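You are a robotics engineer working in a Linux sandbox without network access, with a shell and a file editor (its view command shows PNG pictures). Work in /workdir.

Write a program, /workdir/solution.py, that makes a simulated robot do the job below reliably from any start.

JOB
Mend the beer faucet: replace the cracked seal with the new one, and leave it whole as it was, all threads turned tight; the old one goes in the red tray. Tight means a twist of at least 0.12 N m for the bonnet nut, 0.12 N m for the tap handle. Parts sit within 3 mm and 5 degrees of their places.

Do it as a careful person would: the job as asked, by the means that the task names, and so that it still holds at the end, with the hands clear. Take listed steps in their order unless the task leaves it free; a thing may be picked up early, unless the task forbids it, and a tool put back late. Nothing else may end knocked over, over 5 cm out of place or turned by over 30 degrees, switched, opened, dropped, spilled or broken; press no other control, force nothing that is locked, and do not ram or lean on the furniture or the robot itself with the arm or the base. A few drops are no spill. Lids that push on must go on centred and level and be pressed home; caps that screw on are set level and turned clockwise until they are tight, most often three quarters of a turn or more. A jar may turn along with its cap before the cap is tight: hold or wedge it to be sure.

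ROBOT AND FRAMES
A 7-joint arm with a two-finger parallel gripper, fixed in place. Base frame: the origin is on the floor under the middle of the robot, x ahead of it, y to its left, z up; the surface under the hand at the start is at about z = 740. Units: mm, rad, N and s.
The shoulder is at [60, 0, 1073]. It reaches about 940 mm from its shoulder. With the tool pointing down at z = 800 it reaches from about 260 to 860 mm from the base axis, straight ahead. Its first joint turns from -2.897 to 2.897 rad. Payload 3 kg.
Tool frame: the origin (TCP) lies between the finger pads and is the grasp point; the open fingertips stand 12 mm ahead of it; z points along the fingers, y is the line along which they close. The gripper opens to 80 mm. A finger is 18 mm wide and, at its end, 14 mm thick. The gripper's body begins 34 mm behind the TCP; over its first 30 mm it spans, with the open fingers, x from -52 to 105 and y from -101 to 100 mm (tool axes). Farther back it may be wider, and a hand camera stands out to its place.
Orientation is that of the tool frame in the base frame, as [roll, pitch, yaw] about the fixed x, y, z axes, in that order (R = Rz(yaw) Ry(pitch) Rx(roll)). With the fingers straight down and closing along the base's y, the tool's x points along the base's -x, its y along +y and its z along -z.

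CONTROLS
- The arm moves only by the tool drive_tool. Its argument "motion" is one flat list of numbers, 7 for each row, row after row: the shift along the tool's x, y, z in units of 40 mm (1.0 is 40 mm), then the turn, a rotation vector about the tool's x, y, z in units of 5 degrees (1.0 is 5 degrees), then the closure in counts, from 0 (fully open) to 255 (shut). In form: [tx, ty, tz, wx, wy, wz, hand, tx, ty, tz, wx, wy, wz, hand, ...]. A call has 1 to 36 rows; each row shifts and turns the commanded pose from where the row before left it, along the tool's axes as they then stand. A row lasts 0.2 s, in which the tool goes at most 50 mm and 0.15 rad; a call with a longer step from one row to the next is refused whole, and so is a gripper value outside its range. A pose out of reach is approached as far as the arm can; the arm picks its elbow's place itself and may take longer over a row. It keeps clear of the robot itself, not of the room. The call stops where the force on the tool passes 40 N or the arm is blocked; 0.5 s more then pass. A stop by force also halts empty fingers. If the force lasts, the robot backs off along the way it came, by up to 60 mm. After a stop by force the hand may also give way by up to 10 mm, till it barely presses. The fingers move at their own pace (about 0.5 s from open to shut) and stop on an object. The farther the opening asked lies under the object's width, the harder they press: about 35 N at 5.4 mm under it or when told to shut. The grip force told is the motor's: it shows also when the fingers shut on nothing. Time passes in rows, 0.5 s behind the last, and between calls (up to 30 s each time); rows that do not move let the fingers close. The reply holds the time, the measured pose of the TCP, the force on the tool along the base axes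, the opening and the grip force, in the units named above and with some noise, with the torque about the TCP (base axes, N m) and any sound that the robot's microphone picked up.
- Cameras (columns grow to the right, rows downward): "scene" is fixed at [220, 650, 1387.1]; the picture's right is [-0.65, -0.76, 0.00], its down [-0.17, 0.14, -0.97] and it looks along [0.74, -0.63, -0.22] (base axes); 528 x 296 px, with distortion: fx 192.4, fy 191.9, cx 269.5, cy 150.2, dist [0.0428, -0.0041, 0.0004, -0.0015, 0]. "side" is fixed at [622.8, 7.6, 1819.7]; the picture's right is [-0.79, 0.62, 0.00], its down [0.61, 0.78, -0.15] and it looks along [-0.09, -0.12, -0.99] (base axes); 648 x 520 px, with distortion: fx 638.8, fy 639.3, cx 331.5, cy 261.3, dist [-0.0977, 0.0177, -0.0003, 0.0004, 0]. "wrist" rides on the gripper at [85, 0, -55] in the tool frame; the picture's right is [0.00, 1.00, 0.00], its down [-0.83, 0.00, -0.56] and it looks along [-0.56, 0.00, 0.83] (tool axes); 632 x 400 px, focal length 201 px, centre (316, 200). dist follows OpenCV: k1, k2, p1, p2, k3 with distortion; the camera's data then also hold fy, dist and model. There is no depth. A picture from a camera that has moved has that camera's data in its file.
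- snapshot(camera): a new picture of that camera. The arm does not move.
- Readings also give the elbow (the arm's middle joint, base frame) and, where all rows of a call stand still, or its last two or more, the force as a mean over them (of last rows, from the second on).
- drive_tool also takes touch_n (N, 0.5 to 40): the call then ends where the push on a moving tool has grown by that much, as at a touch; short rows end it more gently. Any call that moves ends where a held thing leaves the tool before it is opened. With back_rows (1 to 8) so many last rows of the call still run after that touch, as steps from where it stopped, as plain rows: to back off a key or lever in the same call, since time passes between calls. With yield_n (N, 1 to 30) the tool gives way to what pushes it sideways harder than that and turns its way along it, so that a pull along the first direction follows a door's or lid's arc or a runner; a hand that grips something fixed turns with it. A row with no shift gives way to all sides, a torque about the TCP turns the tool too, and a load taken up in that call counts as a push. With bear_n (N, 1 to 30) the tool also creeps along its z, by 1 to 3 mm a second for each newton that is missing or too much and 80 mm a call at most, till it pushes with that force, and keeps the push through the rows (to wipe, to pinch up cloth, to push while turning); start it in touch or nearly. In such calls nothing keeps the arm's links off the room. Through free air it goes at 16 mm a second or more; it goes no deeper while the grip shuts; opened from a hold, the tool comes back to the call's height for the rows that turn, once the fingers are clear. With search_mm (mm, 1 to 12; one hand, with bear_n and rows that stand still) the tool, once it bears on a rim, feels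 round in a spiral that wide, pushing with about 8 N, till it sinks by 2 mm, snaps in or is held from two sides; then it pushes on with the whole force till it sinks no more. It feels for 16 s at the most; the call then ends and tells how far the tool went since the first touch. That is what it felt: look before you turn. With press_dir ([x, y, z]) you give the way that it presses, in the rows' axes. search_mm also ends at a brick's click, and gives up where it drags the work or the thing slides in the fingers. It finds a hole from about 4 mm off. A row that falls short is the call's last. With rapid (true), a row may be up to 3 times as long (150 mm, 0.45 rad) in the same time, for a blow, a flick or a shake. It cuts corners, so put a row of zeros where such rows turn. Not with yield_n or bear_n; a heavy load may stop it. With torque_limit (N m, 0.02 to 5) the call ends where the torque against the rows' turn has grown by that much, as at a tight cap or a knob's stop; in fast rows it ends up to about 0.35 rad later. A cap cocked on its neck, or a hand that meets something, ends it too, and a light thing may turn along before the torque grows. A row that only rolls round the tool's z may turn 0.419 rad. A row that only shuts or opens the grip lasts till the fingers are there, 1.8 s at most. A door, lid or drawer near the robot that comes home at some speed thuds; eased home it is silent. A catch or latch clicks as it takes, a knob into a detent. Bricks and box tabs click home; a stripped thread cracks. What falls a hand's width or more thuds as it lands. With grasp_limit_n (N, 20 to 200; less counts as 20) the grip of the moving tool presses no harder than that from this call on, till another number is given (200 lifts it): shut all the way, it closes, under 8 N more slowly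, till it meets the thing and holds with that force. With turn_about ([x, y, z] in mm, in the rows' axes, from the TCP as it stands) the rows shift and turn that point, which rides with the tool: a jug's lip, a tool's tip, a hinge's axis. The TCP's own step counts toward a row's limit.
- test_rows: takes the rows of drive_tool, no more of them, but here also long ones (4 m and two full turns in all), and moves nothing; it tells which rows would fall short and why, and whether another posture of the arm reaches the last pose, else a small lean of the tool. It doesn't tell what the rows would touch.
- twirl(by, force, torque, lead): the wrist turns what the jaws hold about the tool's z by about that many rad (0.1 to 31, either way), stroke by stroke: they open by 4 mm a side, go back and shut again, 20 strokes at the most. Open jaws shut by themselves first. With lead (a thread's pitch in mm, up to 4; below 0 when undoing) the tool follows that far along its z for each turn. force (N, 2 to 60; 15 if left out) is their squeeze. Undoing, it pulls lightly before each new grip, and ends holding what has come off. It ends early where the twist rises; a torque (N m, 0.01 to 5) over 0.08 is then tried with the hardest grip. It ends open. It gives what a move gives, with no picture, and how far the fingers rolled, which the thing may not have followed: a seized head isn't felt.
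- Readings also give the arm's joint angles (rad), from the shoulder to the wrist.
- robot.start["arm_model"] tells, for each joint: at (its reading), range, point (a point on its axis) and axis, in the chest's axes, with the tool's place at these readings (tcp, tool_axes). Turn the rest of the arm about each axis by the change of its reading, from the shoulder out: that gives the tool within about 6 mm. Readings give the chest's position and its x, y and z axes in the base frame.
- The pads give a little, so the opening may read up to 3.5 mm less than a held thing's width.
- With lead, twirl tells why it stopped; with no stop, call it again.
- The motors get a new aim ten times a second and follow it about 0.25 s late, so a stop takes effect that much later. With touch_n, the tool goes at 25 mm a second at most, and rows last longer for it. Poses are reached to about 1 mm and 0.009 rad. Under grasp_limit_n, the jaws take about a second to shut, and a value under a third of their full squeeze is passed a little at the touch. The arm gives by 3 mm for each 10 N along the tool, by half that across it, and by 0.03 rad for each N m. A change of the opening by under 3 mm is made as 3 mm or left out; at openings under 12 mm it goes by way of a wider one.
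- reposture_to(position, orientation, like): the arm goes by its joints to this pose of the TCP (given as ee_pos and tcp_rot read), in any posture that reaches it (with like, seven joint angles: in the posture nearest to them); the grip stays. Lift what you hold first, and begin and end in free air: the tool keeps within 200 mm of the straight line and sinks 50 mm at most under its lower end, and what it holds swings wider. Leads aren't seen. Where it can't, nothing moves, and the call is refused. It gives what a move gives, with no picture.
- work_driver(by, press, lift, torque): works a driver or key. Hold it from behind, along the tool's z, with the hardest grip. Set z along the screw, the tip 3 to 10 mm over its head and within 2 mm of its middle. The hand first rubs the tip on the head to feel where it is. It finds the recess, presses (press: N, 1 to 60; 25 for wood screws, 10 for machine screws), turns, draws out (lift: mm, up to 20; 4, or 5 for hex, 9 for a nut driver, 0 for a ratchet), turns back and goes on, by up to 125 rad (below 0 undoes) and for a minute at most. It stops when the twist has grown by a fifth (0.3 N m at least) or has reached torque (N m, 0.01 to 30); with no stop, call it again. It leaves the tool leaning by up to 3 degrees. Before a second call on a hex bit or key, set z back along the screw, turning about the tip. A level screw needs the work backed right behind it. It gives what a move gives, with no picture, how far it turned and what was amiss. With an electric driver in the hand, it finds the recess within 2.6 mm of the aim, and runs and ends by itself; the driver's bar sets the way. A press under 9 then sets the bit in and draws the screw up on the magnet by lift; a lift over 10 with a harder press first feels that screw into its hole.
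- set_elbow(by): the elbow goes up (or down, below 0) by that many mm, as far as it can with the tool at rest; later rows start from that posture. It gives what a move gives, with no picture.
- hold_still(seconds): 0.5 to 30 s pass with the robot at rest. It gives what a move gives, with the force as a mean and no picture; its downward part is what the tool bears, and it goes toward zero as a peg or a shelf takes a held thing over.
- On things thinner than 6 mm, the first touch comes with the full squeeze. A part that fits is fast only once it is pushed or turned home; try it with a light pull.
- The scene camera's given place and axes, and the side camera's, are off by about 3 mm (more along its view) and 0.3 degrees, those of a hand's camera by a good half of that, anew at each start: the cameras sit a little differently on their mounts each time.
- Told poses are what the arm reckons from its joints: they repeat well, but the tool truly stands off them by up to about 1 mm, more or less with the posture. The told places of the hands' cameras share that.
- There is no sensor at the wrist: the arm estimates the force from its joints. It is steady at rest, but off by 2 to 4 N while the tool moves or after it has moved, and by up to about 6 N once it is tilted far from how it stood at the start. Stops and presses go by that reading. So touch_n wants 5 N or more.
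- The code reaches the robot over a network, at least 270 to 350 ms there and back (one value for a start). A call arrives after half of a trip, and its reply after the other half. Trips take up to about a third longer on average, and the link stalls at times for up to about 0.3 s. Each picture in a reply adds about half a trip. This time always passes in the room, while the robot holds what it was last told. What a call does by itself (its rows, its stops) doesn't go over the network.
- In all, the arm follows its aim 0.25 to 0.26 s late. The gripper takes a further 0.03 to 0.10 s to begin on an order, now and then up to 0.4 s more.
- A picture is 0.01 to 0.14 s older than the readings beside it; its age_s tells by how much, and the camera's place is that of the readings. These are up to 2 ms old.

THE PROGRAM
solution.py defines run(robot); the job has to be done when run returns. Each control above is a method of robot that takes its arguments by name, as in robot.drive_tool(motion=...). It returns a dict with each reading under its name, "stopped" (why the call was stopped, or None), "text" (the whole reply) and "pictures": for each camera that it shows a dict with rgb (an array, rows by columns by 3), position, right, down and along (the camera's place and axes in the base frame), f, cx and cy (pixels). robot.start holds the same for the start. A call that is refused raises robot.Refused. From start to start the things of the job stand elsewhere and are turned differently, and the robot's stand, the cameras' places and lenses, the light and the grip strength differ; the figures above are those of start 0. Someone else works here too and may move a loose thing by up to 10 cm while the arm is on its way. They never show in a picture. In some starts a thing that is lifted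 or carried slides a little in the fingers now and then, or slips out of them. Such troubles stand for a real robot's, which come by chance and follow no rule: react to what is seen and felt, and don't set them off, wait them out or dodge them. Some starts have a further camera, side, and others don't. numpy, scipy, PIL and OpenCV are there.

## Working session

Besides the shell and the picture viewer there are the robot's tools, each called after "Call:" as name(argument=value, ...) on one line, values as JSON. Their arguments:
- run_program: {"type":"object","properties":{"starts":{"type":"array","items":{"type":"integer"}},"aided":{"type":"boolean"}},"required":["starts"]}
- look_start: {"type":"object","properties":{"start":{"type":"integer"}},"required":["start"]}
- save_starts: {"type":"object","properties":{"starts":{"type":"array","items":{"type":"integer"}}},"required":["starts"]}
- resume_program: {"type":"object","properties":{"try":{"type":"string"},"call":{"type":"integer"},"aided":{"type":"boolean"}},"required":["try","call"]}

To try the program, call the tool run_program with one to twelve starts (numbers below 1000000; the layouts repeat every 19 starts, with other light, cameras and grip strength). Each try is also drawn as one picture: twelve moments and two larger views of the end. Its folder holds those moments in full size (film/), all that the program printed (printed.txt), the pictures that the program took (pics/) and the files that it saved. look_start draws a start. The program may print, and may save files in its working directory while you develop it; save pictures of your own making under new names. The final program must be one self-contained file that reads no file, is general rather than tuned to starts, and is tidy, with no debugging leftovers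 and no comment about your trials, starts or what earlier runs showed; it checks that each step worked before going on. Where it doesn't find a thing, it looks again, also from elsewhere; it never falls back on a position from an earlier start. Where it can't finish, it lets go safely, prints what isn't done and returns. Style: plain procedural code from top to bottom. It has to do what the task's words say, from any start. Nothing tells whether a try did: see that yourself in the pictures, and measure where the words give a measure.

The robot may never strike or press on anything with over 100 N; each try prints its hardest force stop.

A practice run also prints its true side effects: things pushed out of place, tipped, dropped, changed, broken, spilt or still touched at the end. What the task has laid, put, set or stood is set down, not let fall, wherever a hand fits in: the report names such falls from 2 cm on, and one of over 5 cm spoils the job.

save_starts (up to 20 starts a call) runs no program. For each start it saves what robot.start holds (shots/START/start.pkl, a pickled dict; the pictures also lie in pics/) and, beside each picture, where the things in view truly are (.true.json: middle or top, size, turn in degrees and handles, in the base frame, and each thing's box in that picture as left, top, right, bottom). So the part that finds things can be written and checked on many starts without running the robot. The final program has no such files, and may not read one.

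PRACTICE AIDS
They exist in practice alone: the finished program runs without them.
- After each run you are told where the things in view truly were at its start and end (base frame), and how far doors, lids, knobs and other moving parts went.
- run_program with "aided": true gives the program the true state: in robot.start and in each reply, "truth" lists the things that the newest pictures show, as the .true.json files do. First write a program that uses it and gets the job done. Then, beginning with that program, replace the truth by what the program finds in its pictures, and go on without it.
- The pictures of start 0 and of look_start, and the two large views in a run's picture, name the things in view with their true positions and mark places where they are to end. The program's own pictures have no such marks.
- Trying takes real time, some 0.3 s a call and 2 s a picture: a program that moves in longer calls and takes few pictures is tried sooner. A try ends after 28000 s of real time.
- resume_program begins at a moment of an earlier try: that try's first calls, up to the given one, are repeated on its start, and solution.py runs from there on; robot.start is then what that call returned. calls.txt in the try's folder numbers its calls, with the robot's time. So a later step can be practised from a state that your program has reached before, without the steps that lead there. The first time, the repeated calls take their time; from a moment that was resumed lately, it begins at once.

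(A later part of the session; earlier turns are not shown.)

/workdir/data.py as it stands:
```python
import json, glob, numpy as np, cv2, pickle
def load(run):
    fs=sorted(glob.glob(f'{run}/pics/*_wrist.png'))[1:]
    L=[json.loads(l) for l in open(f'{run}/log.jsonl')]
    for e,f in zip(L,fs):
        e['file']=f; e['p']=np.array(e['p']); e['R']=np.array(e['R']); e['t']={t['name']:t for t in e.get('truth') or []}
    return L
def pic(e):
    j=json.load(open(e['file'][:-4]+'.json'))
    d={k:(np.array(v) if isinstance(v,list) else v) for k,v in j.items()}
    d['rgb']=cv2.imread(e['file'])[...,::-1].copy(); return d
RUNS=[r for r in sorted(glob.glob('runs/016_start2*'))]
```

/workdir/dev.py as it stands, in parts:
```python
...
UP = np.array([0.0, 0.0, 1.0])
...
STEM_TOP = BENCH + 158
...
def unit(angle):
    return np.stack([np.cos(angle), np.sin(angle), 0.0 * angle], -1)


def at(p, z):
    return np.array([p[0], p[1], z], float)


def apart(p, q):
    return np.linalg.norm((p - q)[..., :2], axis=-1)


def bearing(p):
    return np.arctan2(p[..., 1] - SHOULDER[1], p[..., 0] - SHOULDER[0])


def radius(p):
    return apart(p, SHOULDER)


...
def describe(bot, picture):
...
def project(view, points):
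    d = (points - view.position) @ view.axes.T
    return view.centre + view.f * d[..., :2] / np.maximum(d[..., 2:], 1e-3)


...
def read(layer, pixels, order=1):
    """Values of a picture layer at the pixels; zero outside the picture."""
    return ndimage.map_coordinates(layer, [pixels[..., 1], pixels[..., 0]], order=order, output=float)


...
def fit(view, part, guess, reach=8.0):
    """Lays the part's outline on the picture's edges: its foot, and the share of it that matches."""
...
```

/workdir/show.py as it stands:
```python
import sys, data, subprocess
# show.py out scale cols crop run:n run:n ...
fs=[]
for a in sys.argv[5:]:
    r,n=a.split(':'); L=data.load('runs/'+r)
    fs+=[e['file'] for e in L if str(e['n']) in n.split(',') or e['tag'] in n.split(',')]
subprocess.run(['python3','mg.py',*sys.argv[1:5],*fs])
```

```bash
cd /workdir; grep -n "TROUBLE the tap handle was not felt" -B14 runs/025_start234/trace.txt | cut -c1-200 | head -40; echo; grep -n "TROUBLE the cracked seal was not found" -B60 runs/025_start234/trace.txt | cut -c1-200 | head -50
```

```text
22-    t24.2 p[314.0, 682.3, 996.5] r[-3.138, 0.0, -0.583] F[0.0, 1.8, 0.3] Tz0.01 w79.9 q7 -1.203 
23-  LOOK 7 ring new seal [114.0, 636.0, 744.0] 0; bonnet nut [315.0, 682.0, 857.0] 0; tap handle [315.0, 682.0, 923.0] 0;
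24-  fit tap handle [315.28 681.66 882.  ] off [ 1.2  -0.58] dz -3.19 match 0.97
25-    t27.8 p[313.7, 682.3, 996.1] r[-3.138, -0.004, -2.13] F[-0.8, -0.1, 0.9] Tz0.04 w79.9 q7 0.265 
26-  LOOK 8 ring new seal [114.0, 636.0, 744.0] 0; bonnet nut [315.0, 682.0, 857.0] 0; tap handle [315.0, 682.0, 923.0] 0;
27-  fit tap handle [313.81 682.21 882.  ] off [-0.27 -0.03] dz -1.93 match 0.95
28-## ring [3.1459e+02 6.8280e+02 1.0700e+00 3.8000e-01] 0.23
29-front -0.4
30-    t29.4 p[314.4, 683.0, 996.6] r[3.138, 0.0, -2.323] F[0.4, 0.4, 0.6] Tz0.07 w79.9 q7 0.447 
31-  LOOK 9 handle new seal [114.0, 636.0, 744.0] 0; bonnet nut [315.0, 682.0, 857.0] 0; tap handle [315.0, 682.0, 923.0] 0;
32-  fit tap handle [314.57 682.51 882.  ] off [-0.03 -0.29] dz -1.83 match 0.96
33-    t31.5 p[314.9, 682.9, 994.6] r[-3.137, 0.002, -2.321] F[0.6, 0.9, 1.8] Tz0.02 w13.0 q7 0.449 
34-    t33.3 p[314.7, 682.9, 980.1] r[-3.137, 0.002, -2.321] F[-0.1, -0.3, 1.4] Tz0.14 w13.0 q7 0.45 
35-    t36.1 p[315.3, 682.9, 975.7] r[-3.138, 0.003, -2.321] F[-1.4, -0.3, 5.7] Tz0.15 w13.0 q7 0.449 
36:## TROUBLE the tap handle was not felt on the faucet
37-    t37.8 p[315.3, 682.9, 975.6] r[-3.137, 0.002, -2.321] F[-0.5, 1.7, 0.5] Tz0.14 w29.2 q7 0.45 
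38-    t38.7 p[315.3, 682.8, 987.1] r[-3.137, 0.002, -2.321] F[0.3, 0.4, 1.2] Tz-0.13 w29.2 q7 0.449 
39-    t40.3 p[314.9, 682.7, 989.4] r[-3.137, 0.0, -2.321] F[0.4, 0.6, -0.4] Tz-0.1 w79.9 q7 0.449 
40-    t41.3 p[314.9, 682.8, 996.3] r[3.138, -0.002, -2.33] F[-0.5, 1.3, 0.5] Tz0.0 w79.9 q7 0.452 
41-  LOOK 10 handle new seal [114.0, 636.0, 744.0] 0; bonnet nut [315.0, 682.0, 857.0] 0; tap handle [315.0, 682.0, 923.0] 0;
42-  fit tap handle [314.28 682.62 882.  ] off [-0.44 -0.06] dz -1.74 match 0.92
43-    t43.3 p[314.7, 682.9, 994.6] r[-3.136, 0.0, -2.33] F[0.3, 0.7, 1.9] Tz-0.02 w13.0 q7 0.457 
44-    t45.1 p[314.4, 682.8, 980.1] r[-3.136, 0.0, -2.33] F[-0.4, 0.6, 1.9] Tz-0.03 w13.0 q7 0.459 
45-    t48.1 p[314.5, 683.2, 975.6] r[-3.138, 0.002, -2.33] F[-0.7, -2.3, 5.5] Tz0.14 w13.0 q7 0.459 
46:## TROUBLE the tap handle was not felt on the faucet
47-    t49.8 p[314.5, 683.2, 975.5] r[-3.138, 0.002, -2.33] F[-0.1, 0.3, 0.0] Tz0.07 w29.2 q7 0.459 
48-    t50.8 p[315.0, 682.4, 986.9] r[-3.138, 0.002, -2.33] F[0.0, 2.0, 0.6] Tz-0.07 w29.2 q7 0.457 
49-    t52.4 p[314.8, 682.7, 990.1] r[-3.14, 0.002, -2.33] F[-1.2, 1.0, 0.7] Tz-0.03 w79.9 q7 0.457 
50-    t53.3 p[314.3, 683.2, 995.8] r[-3.14, 0.002, -2.33] F[-0.3, 1.3, -0.1] Tz-0.09 w79.9 q7 0.457 
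51-  LOOK 11 handle new seal [114.0, 636.0, 744.0] 0; bonnet nut [315.0, 682.0, 857.0] 0; tap handle [315.0, 682.0, 923.0] 0;
52-  fit tap handle [314.46 682.8  882.  ] off [-0.06 -0.07] dz -1.72 match 0.95
53-    t55.3 p[315.0, 682.5, 995.7] r[3.137, 0.0, -2.321] F[-0.2, 0.9, 1.4] Tz-0.05 w12.6 q7 0.443 
54-    t56.3 p[314.1, 683.0, 994.4] r[3.137, 0.0, -2.321] F[0.5, 1.5, 0.7] Tz0.06 w12.6 q7 0.445 
55-    t57.5 p[314.5, 682.7, 994.3] r[3.137, 0.0, -2.321] F[-0.1, 1.6, 1.0] Tz0.07 w12.6 q7 0.443 
56-    t59.3 p[314.9, 682.7, 980.3] r[3.137, -0.002, -2.321] F[-0.1, -0.9, 0.8] Tz0.15 w12.6 q7 0.445 
57-    t62.2 p[314.8, 682.2, 975.5] r[3.137, 0.002, -2.321] F[-1.4, 0.0, 4.9] Tz0.02 w12.6 q7 0.447 
58:## TROUBLE the tap handle was not felt on the faucet
59-    t63.8 p[314.7, 682.1, 975.4] r[3.137, -0.002, -2.321] F[-1.3, 1.0, 0.0] Tz0.0 w28.4 q7 0.447 
60-    t64.9 p[314.1, 682.3, 986.9] r[3.137, -0.002, -2.321] F[-0.2, 0.4, 0.2] Tz-0.06 w28.4 q7 0.447 
61-    t66.4 p[314.1, 682.6, 990.3] r[3.137, -0.002, -2.321] F[-0.8, 0.3, -0.2] Tz-0.11 w79.6 q7 0.447 

253-    t324.8 p[314.5, 682.3, 872.3] r[-3.138, -0.005, -1.84] F[0.2, 0.7, 0.4] Tz-0.07 w42.8 q7 0.099 
254-    t326.1 p[314.1, 682.5, 872.5] r[-3.14, -0.004, -1.84] F[-1.9, 2.8, 0.8] Tz-0.05 w27.0 q7 0.099 
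255-    t328.8 p[314.1, 682.9, 873.6] r[-3.142, 0.0, 1.466] F[-3.7, 3.7, 2.9] Tz-0.01 w27.0 q7 -3.0 
256-    t330.0 p[314.1, 682.9, 873.6] r[-3.142, 0.002, 1.466] F[-3.1, 6.5, -4.4] Tz0.04 w27.0 q7 -3.0 
257-  stroke 874.75 rise 0.0
258-    t331.1 p[314.1, 682.9, 873.6] r[3.14, 0.0, 1.466] F[-3.9, 3.8, 2.8] Tz0.02 w27.0 q7 -3.0 
259-    t332.3 p[314.7, 682.4, 872.4] r[3.14, 0.0, 1.459] F[0.0, 0.5, 0.8] Tz0.1 w42.8 q7 -2.993 
260-    t334.9 p[314.6, 682.7, 872.4] r[-3.141, -0.005, -1.838] F[-0.1, 0.7, 1.0] Tz0.0 w42.8 q7 0.096 
261-    t335.9 p[314.7, 682.5, 874.1] r[-3.138, 0.004, -1.833] F[0.3, 0.1, 0.7] Tz-0.07 w42.8 q7 0.094 
262-    t337.1 p[314.4, 682.6, 874.1] r[-3.138, 0.004, -1.833] F[-0.9, 0.7, 0.9] Tz-0.04 w27.4 q7 0.094 
263-    t339.7 p[314.3, 682.5, 875.2] r[3.142, -0.003, 1.466] F[-3.2, 2.4, 1.5] Tz0.06 w27.4 q7 -2.997 
264-    t340.9 p[314.3, 682.5, 875.2] r[3.142, -0.003, 1.464] F[-1.9, 4.7, -5.9] Tz0.02 w27.4 q7 -2.997 
265-  stroke 875.49 rise 0.0
266-    t341.9 p[314.3, 682.5, 875.2] r[3.142, -0.003, 1.464] F[-2.5, 2.0, 1.2] Tz0.03 w27.4 q7 -2.995 
267-    t343.1 p[314.7, 681.8, 873.8] r[3.142, -0.003, 1.464] F[-0.3, 0.4, 1.2] Tz0.04 w43.2 q7 -2.997 
268-    t345.7 p[315.1, 682.3, 874.3] r[3.142, 0.002, -1.843] F[-0.3, -0.1, 2.0] Tz-0.07 w43.2 q7 0.103 
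269-    t346.9 p[314.9, 682.4, 874.3] r[-3.142, 0.002, -1.832] F[0.1, 0.5, 1.5] Tz-0.05 w43.2 q7 0.096 
270-    t347.9 p[313.9, 683.1, 874.5] r[-3.142, 0.002, -1.832] F[-0.8, 0.3, 0.7] Tz-0.11 w43.2 q7 0.096 
271-    t348.9 p[314.9, 682.6, 874.5] r[-3.142, 0.002, -1.832] F[-1.0, -0.4, 1.1] Tz-0.11 w43.2 q7 0.094 
272-    t350.1 p[314.4, 682.7, 874.6] r[-3.142, 0.002, -1.832] F[-1.4, -0.9, 1.1] Tz-0.05 w27.0 q7 0.096 
273-    t352.8 p[314.0, 682.3, 874.9] r[-3.14, 0.0, 1.464] F[-0.2, 0.2, 1.0] Tz0.01 w26.6 q7 -2.997 
274-    t354.0 p[314.5, 682.1, 878.0] r[-3.14, 0.0, 1.459] F[-0.7, -0.4, 0.0] Tz-0.04 w26.6 q7 -2.995 
275-  stroke 876.23 rise 3.1
276-    t356.8 p[314.3, 682.6, 942.8] r[-3.14, 0.0, 1.461] F[0.5, 0.8, 0.9] Tz-0.18 w26.6 q7 -3.021 
277-    t357.9 p[314.3, 682.7, 944.6] r[-3.14, -0.002, 1.459] F[-0.2, -0.2, 0.4] Tz-0.15 w26.6 q7 -3.021 
278-    t363.7 p[304.4, 419.6, 989.8] r[-3.14, -0.007, -2.091] F[-0.4, 0.3, -0.1] Tz-0.08 w26.6 q7 -0.077 
279-  LOOK 17 spot new seal [114.0, 636.0, 744.0] 0; bonnet nut [305.0, 420.0, 981.0] 0; tap handle [222.0, 520.0, 781.0] 0;
280-  spot [304. 420. 740.] 96.86
281-  heading [84.6   0.84 27.54  1.  ]
282-    t365.4 p[304.0, 420.1, 990.0] r[-3.14, 0.003, -2.299] F[-1.0, 0.3, 0.1] Tz-0.02 w26.6 q7 0.127 
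283-    t367.7 p[304.5, 421.4, 778.1] r[-3.14, 0.007, -2.299] F[-1.1, 0.7, 1.3] Tz-0.04 w26.6 q7 0.651 
284-    t371.5 p[304.5, 421.5, 760.0] r[-3.14, 0.007, -2.299] F[-0.3, -0.2, 1.1] Tz0.09 w26.6 q7 0.686 stopped in row 15: the force on the tool changed by as much as was asked; the commanded pose now 
285-  set bonnet nut [0.5 1.5 0. ] True
286-    t372.7 p[304.5, 421.5, 759.9] r[-3.14, 0.007, -2.299] F[-0.1, 0.1, 0.2] Tz0.09 w46.8 q7 0.686 
287-    t374.1 p[304.9, 421.1, 792.4] r[-3.14, 0.007, -2.3] F[-0.7, 1.9, -0.3] Tz-0.06 w46.8 q7 0.618 
288-  LOOK 18 set new seal [114.0, 636.0, 744.0] 0; bonnet nut [305.0, 422.0, 750.0] 0; tap handle [222.0, 520.0, 781.0] 0;
289-    t376.8 p[304.8, 421.0, 930.5] r[-3.141, 0.007, -2.3] F[-0.8, 0.8, 0.3] Tz0.01 w79.6 q7 0.248 
290-    t379.2 p[314.0, 683.6, 929.0] r[-3.14, -0.005, -2.33] F[-0.6, 0.2, 0.8] Tz-0.01 w79.6 q7 0.635 
291-  LOOK 19 stem new seal [114.0, 636.0, 744.0] 0; bonnet nut [305.0, 422.0, 750.0] 0; tap handle [222.0, 520.0, 781.0] 0; cracked seal [316.0, 683.0, 859.0] 0;
292-  fit stem [314.87 683.17 898.  ] off [0.31 0.54] dz -0.85 match 0.72
293-    t380.9 p[316.0, 682.6, 914.9] r[3.14, -0.001, -2.328] F[-0.3, 0.5, 0.3] Tz0.0 w13.3 q7 0.649 
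294-    t381.9 p[314.7, 683.1, 913.9] r[3.14, -0.001, -2.328] F[-0.2, 1.3, 0.4] Tz-0.01 w13.3 q7 0.651 
295-    t385.2 p[315.0, 683.0, 878.9] r[3.14, -0.002, -2.33] F[0.4, -0.4, 0.2] Tz-0.09 w13.3 q7 0.66 
296-    t388.0 p[314.9, 683.5, 874.4] r[3.14, -0.002, -2.33] F[-1.0, -0.5, 4.8] Tz0.0 w13.7 q7 0.661 
297-    t389.6 p[314.6, 682.6, 942.2] r[3.14, 0.005, -2.328] F[-1.4, 0.8, -0.8] Tz-0.12 w79.9 q7 0.639 
298-    t391.3 p[232.8, 595.3, 991.3] r[-3.14, -0.002, -1.844] F[0.2, -1.3, -0.3] Tz-0.01 w79.9 q7 0.244 
299-  LOOK 20 high new seal [114.0, 636.0, 744.0] 0; bonnet nut [305.0, 422.0, 750.0] 0; tap handle [222.0, 520.0, 781.0] 0; cracked seal [316.0, 683.0, 859.0] 0;
300-    t393.0 p[198.6, 560.4, 989.0] r[3.138, 0.004, -1.819] F[0.0, -0.3, 0.2] Tz0.08 w79.9 q7 0.204 
301-  LOOK 21 high new seal [114.0, 636.0, 744.0] 0; bonnet nut [305.0, 422.0, 750.0] 0; tap handle [222.0, 520.0, 781.0] 0; cracked seal [316.0, 683.0, 859.0] 0;
302-    t395.5 p[159.0, 743.2, 990.2] r[-3.141, -0.012, -1.707] F[-0.9, 1.1, 0.1] Tz0.02 w79.9 q7 0.239 
```

```bash
cd /workdir; cat mg.py; cat > ev3.py <<'E'
import data, glob, numpy as np, importlib, sys
import dev
from dev import Record, at, UP, STEM_TOP
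dev.log=lambda *a:None
np.set_printoptions(precision=2,suppress=True,linewidth=200)
def view_of(e,bc=None):
    bot=Record(R=e['R'],lens=np.array(e['lens']),width=e['w'],held=e['held'],bench_colour=bc)
    return dev.describe(bot,data.pic(e))
def looks(pat,tag):
    for r in sorted(glob.glob(pat)):
        try: L=data.load(r)
        except Exception: continue
        for e in L:
            if e['tag']==tag: yield r,e
if __name__=='__main__':
    V=[(r,view_of(e),at(e['t']['cracked seal' if 'cracked seal' in e['t'] and e['t']['cracked seal']['centre'][2]>850 else 'bonnet nut']['centre'],898) if 0 else at(e['p'],898),e) for r,e in looks('runs/02[45]_*','stem')]
    print(len(V))
    base=None
    for tint in ((.5,.5,-1),(.6,.4,-1),(.8,.2,-1),(1,0,-1)):
      for rs,rt,rr in ((4,4,3.3),(3.8,4,3.3),(3.7,3.9,3.3),(3.6,3.8,3.3),(3.8,3.8,3.1)):
        P=Record(name='s',height=0,tint=tint,shapes=[(1,[(-25,rs),(-3,rs),(-0.7,rt),(0,rr)])])
        o=[dev.fit(v,P,g,5) for r,v,g,e in V]
        f=np.array([e['R'].T@(x[0]-g) for x,(r,v,g,e) in zip(o,V)]); m=np.array([x[1] for x in o])
        if base is None: base=f
        print(tint,rs,rt,rr,'match',np.percentile(m,[0,5,25,50]),'shift',(f-base).mean(0)[:2],(f-base).std(0)[:2])
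E
python3 ev3.py
```

```text
import sys, cv2, numpy as np
# usage: mg.py out scale cols [x0,y0,x1,y1] files...
out, sc, cols = sys.argv[1], float(sys.argv[2]), int(sys.argv[3])
fs = sys.argv[4:]; crop=None
if ',' in fs[0]: crop=[int(x) for x in fs[0].split(',')]; fs=fs[1:]
ims=[]
for f in fs:
    im=cv2.imread(f)
    if crop: im=im[crop[1]:crop[3],crop[0]:crop[2]]
    im=cv2.resize(im,None,fx=sc,fy=sc,interpolation=cv2.INTER_CUBIC)
    if ims: im=cv2.resize(im,ims[0].shape[1::-1])
    cv2.putText(im,'/'.join([f.split('/')[-3][-11:],f.split('/')[-1][:-4]]) if f.count('/')>1 else f,(3,14),0,0.45,(0,255,255),1)
    ims.append(im)
while len(ims)%cols: ims.append(np.zeros_like(ims[0]))
cv2.imwrite(out,np.vstack([np.hstack(ims[j:j+cols]) for j in range(0,len(ims),cols)]))
113
(0.5, 0.5, -1) 4 4 3.3 match [0.5  0.59 0.69 0.84] shift [0. 0.] [0. 0.]
(0.5, 0.5, -1) 3.8 4 3.3 match [0.47 0.59 0.69 0.88] shift [ 0.03 -0.05] [0.04 0.02]
(0.5, 0.5, -1) 3.7 3.9 3.3 match [0.5  0.59 0.78 0.88] shift [ 0.03 -0.09] [0.53 0.05]
(0.5, 0.5, -1) 3.6 3.8 3.3 match [0.47 0.66 0.81 0.88] shift [ 0.05 -0.14] [0.55 0.07]
(0.5, 0.5, -1) 3.8 3.8 3.1 match [0.52 0.65 0.78 0.88] shift [-0.13 -0.1 ] [0.53 0.06]
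(0.6, 0.4, -1) 4 4 3.3 match [0.5  0.59 0.69 0.81] shift [ 0.05 -0.  ] [0.54 0.01]
(0.6, 0.4, -1) 3.8 4 3.3 match [0.47 0.59 0.73 0.88] shift [ 0.07 -0.05] [0.55 0.03]
(0.6, 0.4, -1) 3.7 3.9 3.3 match [0.5  0.61 0.75 0.88] shift [ 0.03 -0.1 ] [0.53 0.06]
(0.6, 0.4, -1) 3.6 3.8 3.3 match [0.47 0.66 0.81 0.88] shift [ 0.04 -0.14] [0.56 0.08]
(0.6, 0.4, -1) 3.8 3.8 3.1 match [0.52 0.62 0.78 0.88] shift [-0.13 -0.1 ] [0.54 0.06]
(0.8, 0.2, -1) 4 4 3.3 match [0.53 0.59 0.69 0.82] shift [ 0.05 -0.01] [0.6  0.02]
(0.8, 0.2, -1) 3.8 4 3.3 match [0.47 0.59 0.75 0.88] shift [ 0.07 -0.06] [0.6  0.04]
(0.8, 0.2, -1) 3.7 3.9 3.3 match [0.5  0.62 0.76 0.88] shift [ 0.05 -0.1 ] [0.62 0.06]
(0.8, 0.2, -1) 3.6 3.8 3.3 match [0.47 0.66 0.78 0.88] shift [ 0.11 -0.15] [0.89 0.08]
(0.8, 0.2, -1) 3.8 3.8 3.1 match [0.59 0.64 0.78 0.88] shift [-0.07 -0.11] [0.85 0.07]
(1, 0, -1) 4 4 3.3 match [0.53 0.61 0.69 0.84] shift [ 0.04 -0.02] [0.62 0.03]
(1, 0, -1) 3.8 4 3.3 match [0.5  0.59 0.72 0.88] shift [ 0.12 -0.06] [0.86 0.04]
(1, 0, -1) 3.7 3.9 3.3 match [0.53 0.62 0.76 0.88] shift [ 0.11 -0.11] [0.9  0.07]
(1, 0, -1) 3.6 3.8 3.3 match [0.5  0.62 0.78 0.88] shift [ 0.18 -0.15] [1.08 0.09]
(1, 0, -1) 3.8 3.8 3.1 match [0.59 0.65 0.78 0.88] shift [-0.06 -0.12] [0.89 0.07]
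```

```bash
cd /workdir; python3 show.py v/a.png 3 6 256,150,376,290 025_start237:stem 025_start231:stem 025_start229:stem; python3 - <<'E'
import data,glob
for r in ['runs/025_start237','runs/025_start231','runs/025_start229']:
    print(r,[(e['n'],e['tag']) for e in data.load(r) if e['tag']=='stem'])
E
```

```text
runs/025_start237 [(12, 'stem'), (15, 'stem'), (16, 'stem'), (17, 'stem'), (18, 'stem'), (22, 'stem'), (31, 'stem'), (41, 'stem'), (51, 'stem')]
runs/025_start231 [(12, 'stem'), (15, 'stem'), (19, 'stem'), (22, 'stem'), (25, 'stem'), (28, 'stem'), (31, 'stem')]
runs/025_start229 [(12, 'stem'), (15, 'stem'), (19, 'stem'), (24, 'stem'), (25, 'stem'), (30, 'stem'), (32, 'stem')]
```

View /workdir/v/a.png

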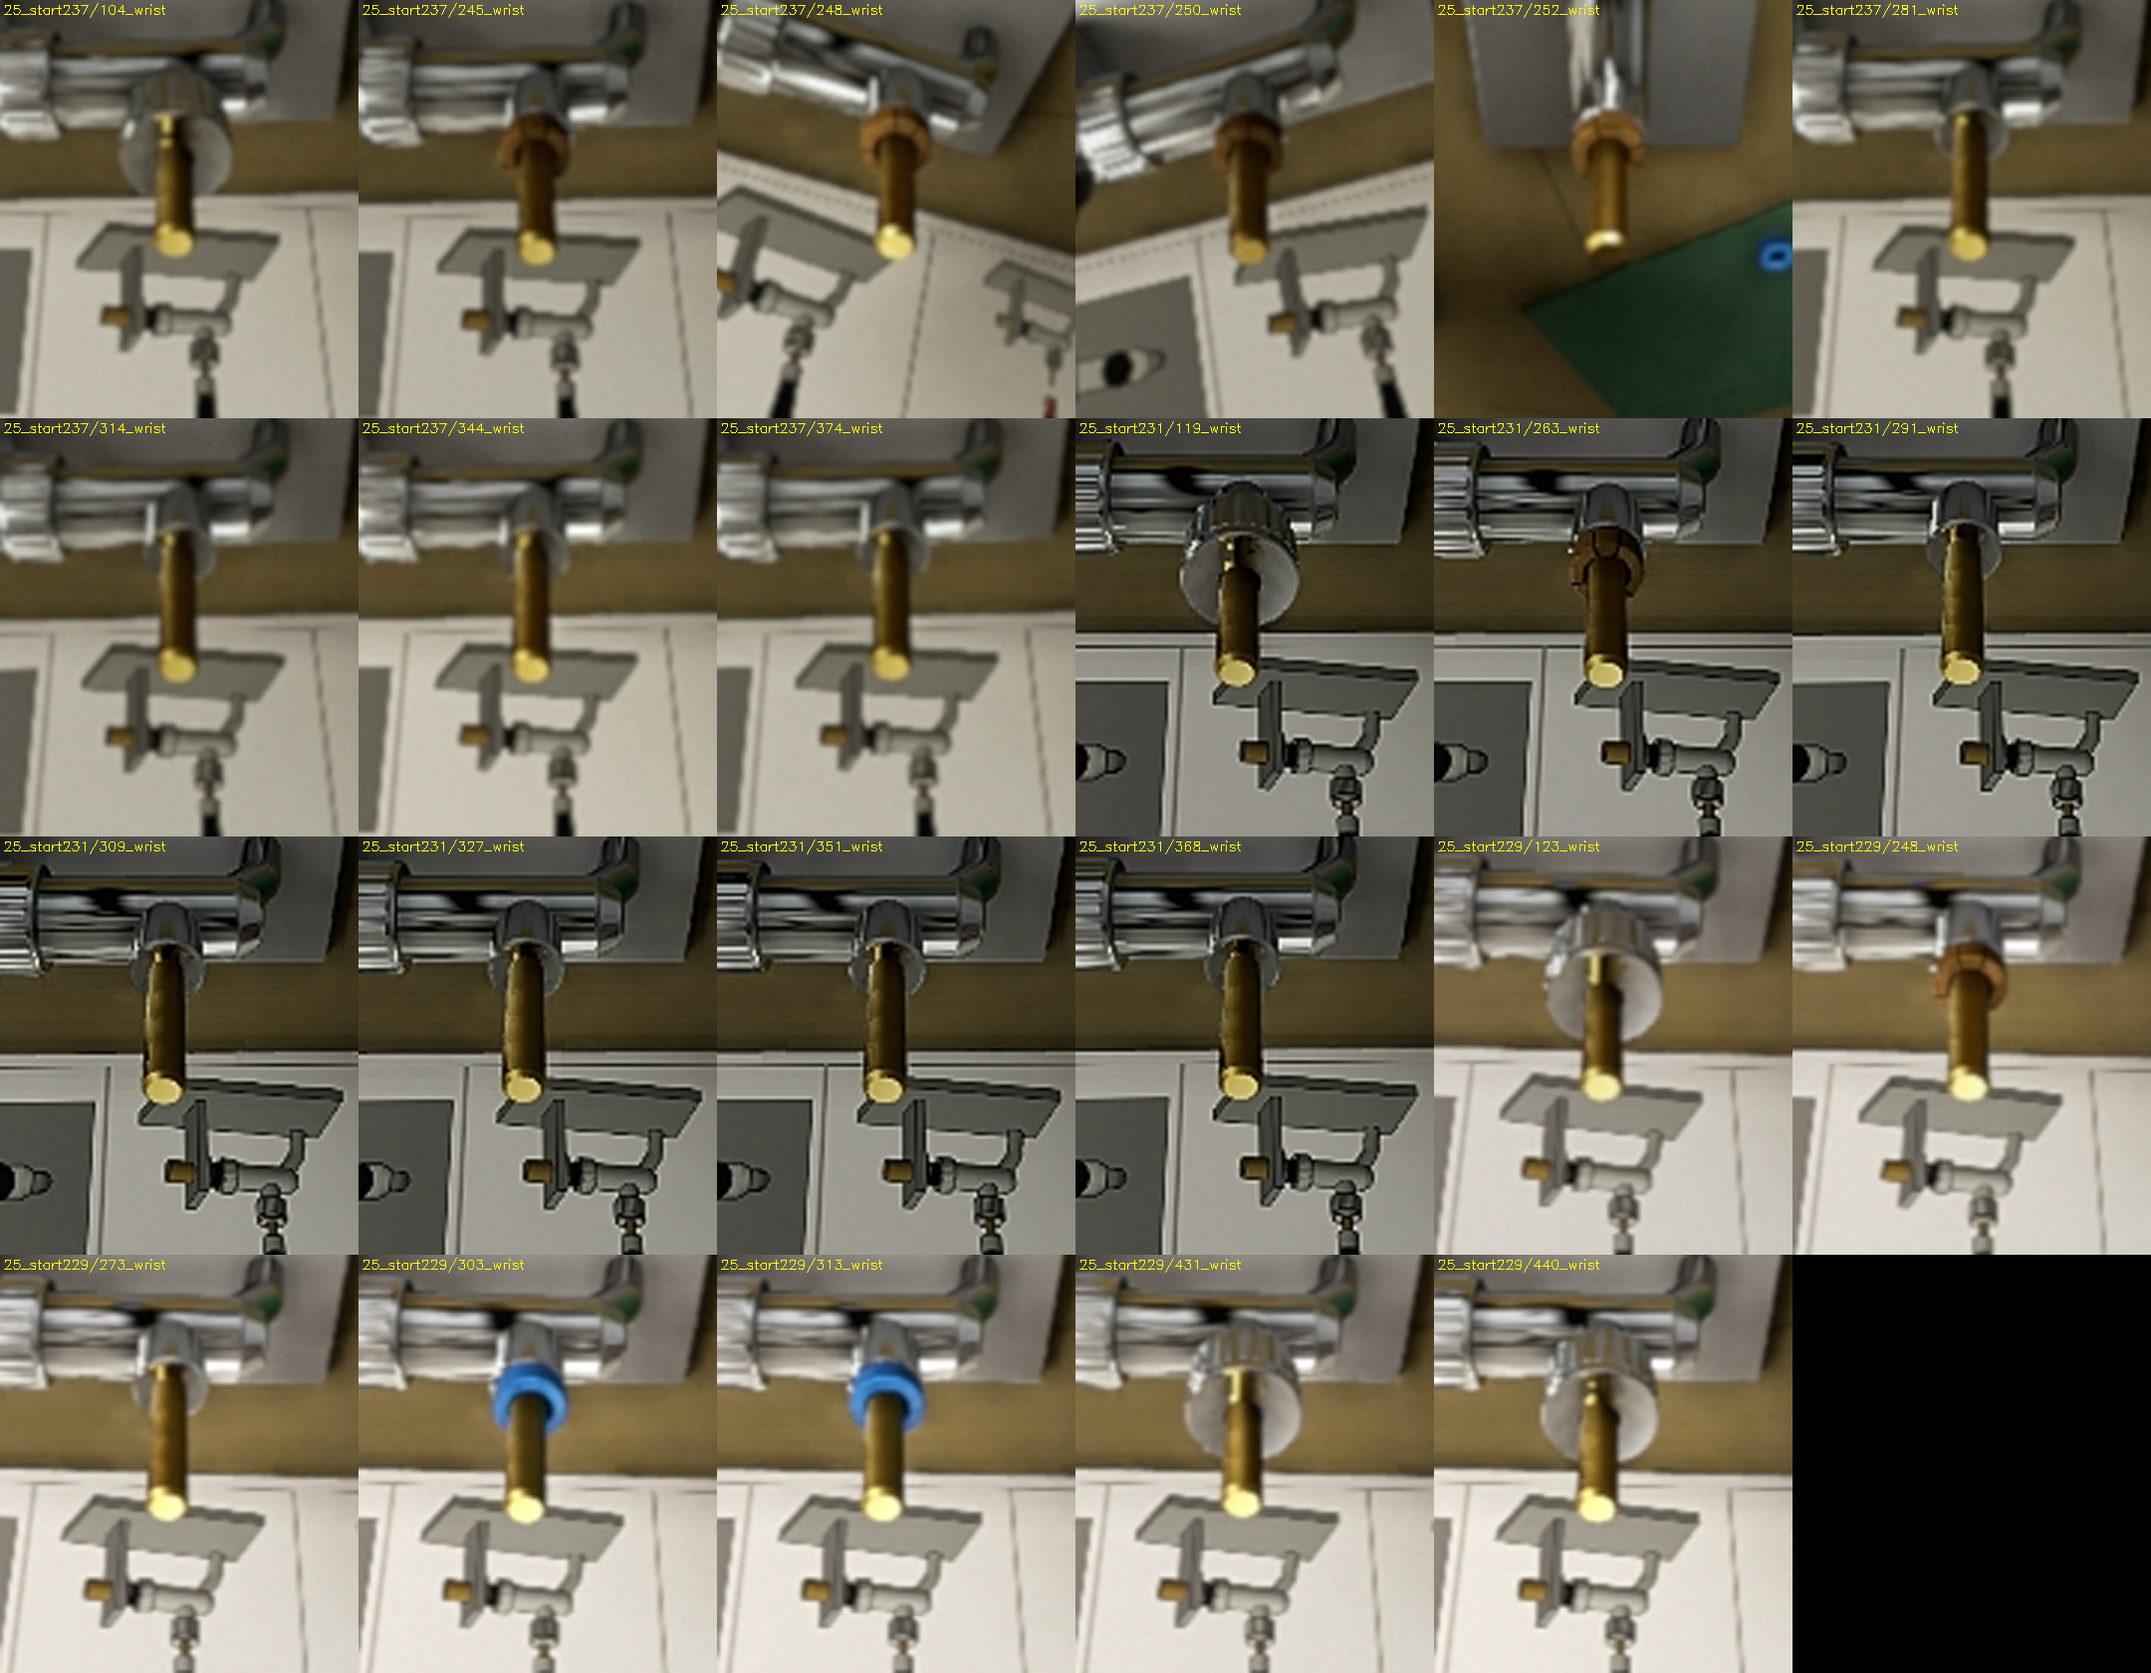

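```bash
cd /workdir; sed -i 's/    real = points\[:, 2\] > -24       # the stem.s lower end is no edge/    real = points[:, 2] > LOWEST/' dev.py; grep -n "LOWEST" dev.py; cat > ev4.py <<'E'
from ev3 import *
V=[(r,view_of(e),at(e['p'],898),e) for r,e in looks('runs/02[45]_*','stem')]
V=[x for x in V if not ('237' in x[0] and x[3]['n']==18)]
base=None
for low in (-24,-18,-15,-12):
  dev.LOWEST=low
  for rs,rt,rr in ((4,4,3.3),(3.8,3.9,3.3),(3.7,3.8,3.3)):
    P=Record(name='s',height=0,tint=(.5,.5,-1),shapes=[(1,[(low-1,rs),(-3,rs),(-0.7,rt),(0,rr)])])
    o=[dev.fit(v,P,g,5) for r,v,g,e in V]
    f=np.array([e['R'].T@(x[0]-g) for x,(r,v,g,e) in zip(o,V)]); m=np.array([x[1] for x in o])
    if base is None: base=f
    # spread within runs
    pos=np.array([x[0] for x in o]); runs=np.array([x[0] for x in V]); sp=np.vstack([pos[runs==r]-pos[runs==r].mean(0) for r in set(runs)])
    print(low,rs,rt,rr,'match',np.percentile(m,[0,5,25,50]),'shift',(f-base).mean(0)[:2],(f-base).std(0)[:2],'spread',sp.std(0)[:2], np.abs(sp).max())
E
python3 ev4.py
```

```text
273:    real = points[:, 2] > LOWEST
-24 4 4 3.3 match [0.5  0.59 0.69 0.84] shift [0. 0.] [0. 0.] spread [0.48 0.66] 3.3094487938794828
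-24 3.8 3.9 3.3 match [0.5  0.62 0.75 0.88] shift [ 0.01 -0.07] [0.54 0.04] spread [0.53 0.7 ] 3.5018802940812748
-24 3.7 3.8 3.3 match [0.47 0.66 0.78 0.88] shift [ 0.   -0.12] [0.56 0.06] spread [0.53 0.69] 3.571197756633751
-18 4 4 3.3 match [0.52 0.59 0.74 0.88] shift [-0.09  0.03] [0.66 0.04] spread [0.24 0.47] 1.703696154300303
-18 3.8 3.9 3.3 match [0.58 0.65 0.8  0.92] shift [-0.13 -0.04] [0.66 0.04] spread [0.25 0.47] 1.7034171018345319
-18 3.7 3.8 3.3 match [0.56 0.67 0.82 0.92] shift [-0.14 -0.08] [0.65 0.06] spread [0.25 0.47] 1.714458601758679
-15 4 4 3.3 match [0.5  0.62 0.75 0.88] shift [-0.09  0.05] [0.67 0.05] spread [0.25 0.47] 1.7163572456465204
-15 3.8 3.9 3.3 match [0.54 0.67 0.79 0.92] shift [-0.13 -0.02] [0.66 0.05] spread [0.25 0.47] 1.7262203046420268
-15 3.7 3.8 3.3 match [0.65 0.7  0.83 0.92] shift [-0.14 -0.06] [0.66 0.07] spread [0.25 0.47] 1.7262973087134128
-12 4 4 3.3 match [0.5  0.64 0.77 0.9 ] shift [-0.09  0.07] [0.68 0.08] spread [0.25 0.48] 1.7310279587009063
-12 3.8 3.9 3.3 match [0.55 0.67 0.82 0.95] shift [-0.14 -0.  ] [0.67 0.07] spread [0.25 0.47] 1.7261487836420315
-12 3.7 3.8 3.3 match [0.6  0.71 0.85 0.95] shift [-0.15 -0.05] [0.66 0.08] spread [0.25 0.47] 1.7299309468454567
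```

```bash
cd /workdir; cat > ev5.py <<'E'
from ev3 import *
import cv2
dev.LOWEST=-24
for r,e in looks('runs/02[45]_*','in tray'):
    v=view_of(e); c=np.array(e['t']['cracked seal']['centre'],float); foot=at(c,744)
    ring=dev.project(v,foot+8*UP+7*dev.unit(np.linspace(0,6.28,24))); out=dev.project(v,foot+18*dev.unit(np.linspace(0,6.28,24)))
    s=lambda px:[np.median(dev.read(v.rgb[...,k],px,0)) for k in range(3)]
    res=[dev.fit(v,Record(**dict(vars(dev.OLD_SEAL),tint=t)),foot+[6,-5,0],20) for t in ((-1,1,0),(-.5,1,0),(-.5,1,-.5),(0,1,-1))]
    print(r[-3:],s(ring),s(out),'hue',np.median(dev.read(v.hue,ring,0)).round(),[(np.round(dev.apart(f,foot),1).item(),round(m.item(),2)) for f,m in res])
E
python3 ev5.py | sed 's/np.float64//g'; python3 - <<'E'
import json,glob,numpy as np
for s in range(19):
    T={}
    for f in glob.glob(f'/workdir/shots/{s}/**/*.true.json',recursive=True):
        j=json.load(open(f)); 
        for t in (j if isinstance(j,list) else j.get('things',j.get('truth',[]))): T[t['name']]=t
    if s==0: print(list(T), T.get('new seal'))
E
```

```text
211 [(130.5), (91.5), (50.0)] [(155.5), (49.0), (39.5)] hue 32.0 [(0.4, 0.83), (2.1, 0.64), (0.4, 0.93), (1.7, 0.75)]
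rt3 [(130.0), (93.5), (54.5)] [(185.5), (55.0), (45.0)] hue 32.0 [(1.8, 0.93), (4.6, 0.57), (2.2, 1.0), (4.4, 0.61)]
228 [(165.5), (104.0), (58.0)] [(180.0), (52.0), (37.0)] hue 26.0 [(2.2, 1.0), (1.9, 0.62), (1.6, 1.0), (0.4, 0.71)]
229 [(193.5), (143.5), (77.0)] [(226.0), (76.0), (56.5)] hue 33.0 [(1.4, 1.0), (1.5, 0.66), (1.8, 1.0), (2.0, 0.79)]
231 [(121.0), (86.0), (46.0)] [(144.0), (45.0), (34.0)] hue 31.0 [(1.0, 1.0), (0.7, 0.61), (0.7, 1.0), (2.2, 0.57)]
232 [(163.5), (129.0), (78.5)] [(190.5), (65.5), (60.0)] hue 34.0 [(0.8, 0.97), (0.6, 0.61), (0.9, 1.0), (1.0, 0.68)]
233 [(184.5), (138.0), (79.5)] [(204.5), (60.5), (43.5)] hue 33.0 [(1.4, 1.0), (3.4, 0.61), (1.6, 1.0), (1.4, 0.62)]
234 [(160.5), (111.5), (66.0)] [(191.0), (58.0), (47.5)] hue 31.0 [(1.4, 1.0), (1.2, 0.66), (1.4, 0.9), (2.7, 0.64)]
235 [(179.0), (112.5), (65.0)] [(196.5), (54.5), (38.5)] hue 27.0 [(1.7, 1.0), (1.5, 0.64), (1.4, 1.0), (1.3, 0.68)]
236 [(158.5), (118.5), (73.0)] [(175.5), (56.0), (50.0)] hue 31.0 [(0.2, 1.0), (0.2, 0.57), (0.5, 1.0), (2.4, 0.68)]
237 [(138.0), (98.0), (47.0)] [(182.5), (46.5), (29.0)] hue 33.0 [(2.5, 0.93), (2.4, 0.66), (2.8, 0.96), (2.8, 0.72)]
238 [(196.0), (135.0), (76.5)] [(215.0), (61.0), (43.5)] hue 32.0 [(1.1, 1.0), (1.0, 0.66), (1.0, 1.0), (0.9, 0.69)]
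239 [(136.0), (95.5), (53.0)] [(170.0), (50.0), (38.0)] hue 31.0 [(0.5, 0.93), (0.5, 0.61), (0.4, 0.96), (1.6, 0.71)]
240 [(164.5), (119.0), (65.0)] [(190.5), (51.5), (36.5)] hue 32.0 [(0.6, 1.0), (0.8, 0.71), (0.7, 1.0), (1.0, 0.82)]
['new seal', 'bonnet nut', 'tap handle', 'faucet scrap'] {'name': 'new seal', 'centre': [702.0, 25.0, 750.0], 'size': [18.0, 18.0, 8.0], 'yaw': 121.0, 'tilt': 0, 'foot_top_z': [746.0, 754.0]}
```

```bash
cd /workdir; python3 - <<'E'
import data,glob,numpy as np,re
from dev import bearing,unit,radius
for r in sorted(glob.glob('runs/02[45]_*')):
    L=data.load(r); T=open(r+'/trace.txt').read()
    ax=[np.array(e['t']['bonnet nut']['centre']) for e in L if 'bonnet nut' in e['t']][0]
    fr=bearing(ax)+float(re.search(r'front (\S+)',T)[1])
    M=np.array([unit(fr),unit(fr+np.pi/2)])
    s=[np.array(e['t']['new seal']['centre']) for e in L if 'new seal' in e['t']]
    sp=[np.array([float(x) for x in m.split()]) for m in re.findall(r'  spot \[(.*?)\]',T)]
    print(r[-3:],'R',round(radius(ax)),'seal',(M@(s[0]-ax)).round(),s[0][2],'spots',[(M@(p-ax)).round().tolist() for p in sp])
E
ls runs/025_start232/film | head -20
```

```text
211 R 639 seal [-162.  -51.] 744.0 spots [[-185.0, 98.0], [-166.0, -179.0]]
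rt3 R 622 seal [-94.  83.] 744.0 spots [[-185.0, -30.0], [-188.0, -163.0]]
228 R 603 seal [-83. 151.] 750.0 spots [[-187.0, -6.0], [-176.0, -136.0]]
229 R 595 seal [-139.  -21.] 744.0 spots [[-181.0, -163.0], [-157.0, -294.0]]
231 R 622 seal [-95.  84.] 744.0 spots [[-185.0, -36.0], [-194.0, -168.0]]
232 R 683 seal [-128.   42.] 744.0 spots [[-194.0, -88.0], [-158.0, 174.0]]
233 R 584 seal [-127.  222.] 750.0 spots [[-183.0, -1.0], [-174.0, -133.0]]
234 R 728 seal [-172.  114.] 744.0 spots [[-183.0, -42.0], [-198.0, -172.0]]
235 R 706 seal [  8. 163.] 750.0 spots [[-185.0, 17.0], [-176.0, -114.0]]
236 R 515 seal [-114.   22.] 744.0 spots [[-12.0, 328.0], [216.0, -262.0]]
237 R 709 seal [-93. 139.] 750.0 spots [[-185.0, 10.0], [-175.0, -120.0]]
238 R 691 seal [-34. 219.] 750.0 spots [[-169.0, -243.0]]
239 R 542 seal [-96. -13.] 744.0 spots [[-172.0, 111.0], [-162.0, -121.0]]
240 R 542 seal [-131.  -91.] 744.0 spots [[-189.0, 44.0], [-168.0, 175.0]]
00_0s.png
01_39s.png
02_61s.png
03_96s.png
04_143s.png
05_178s.png
06_250s.png
07_313s.png
08_437s.png
09_609s.png
10_676s.png
11_750s.png
```

```bash
cd /workdir; python3 show.py v/a.png 1 2 0,0,632,400 025_start231:3,20,21 025_start229:38
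```

```text
(no output)
```

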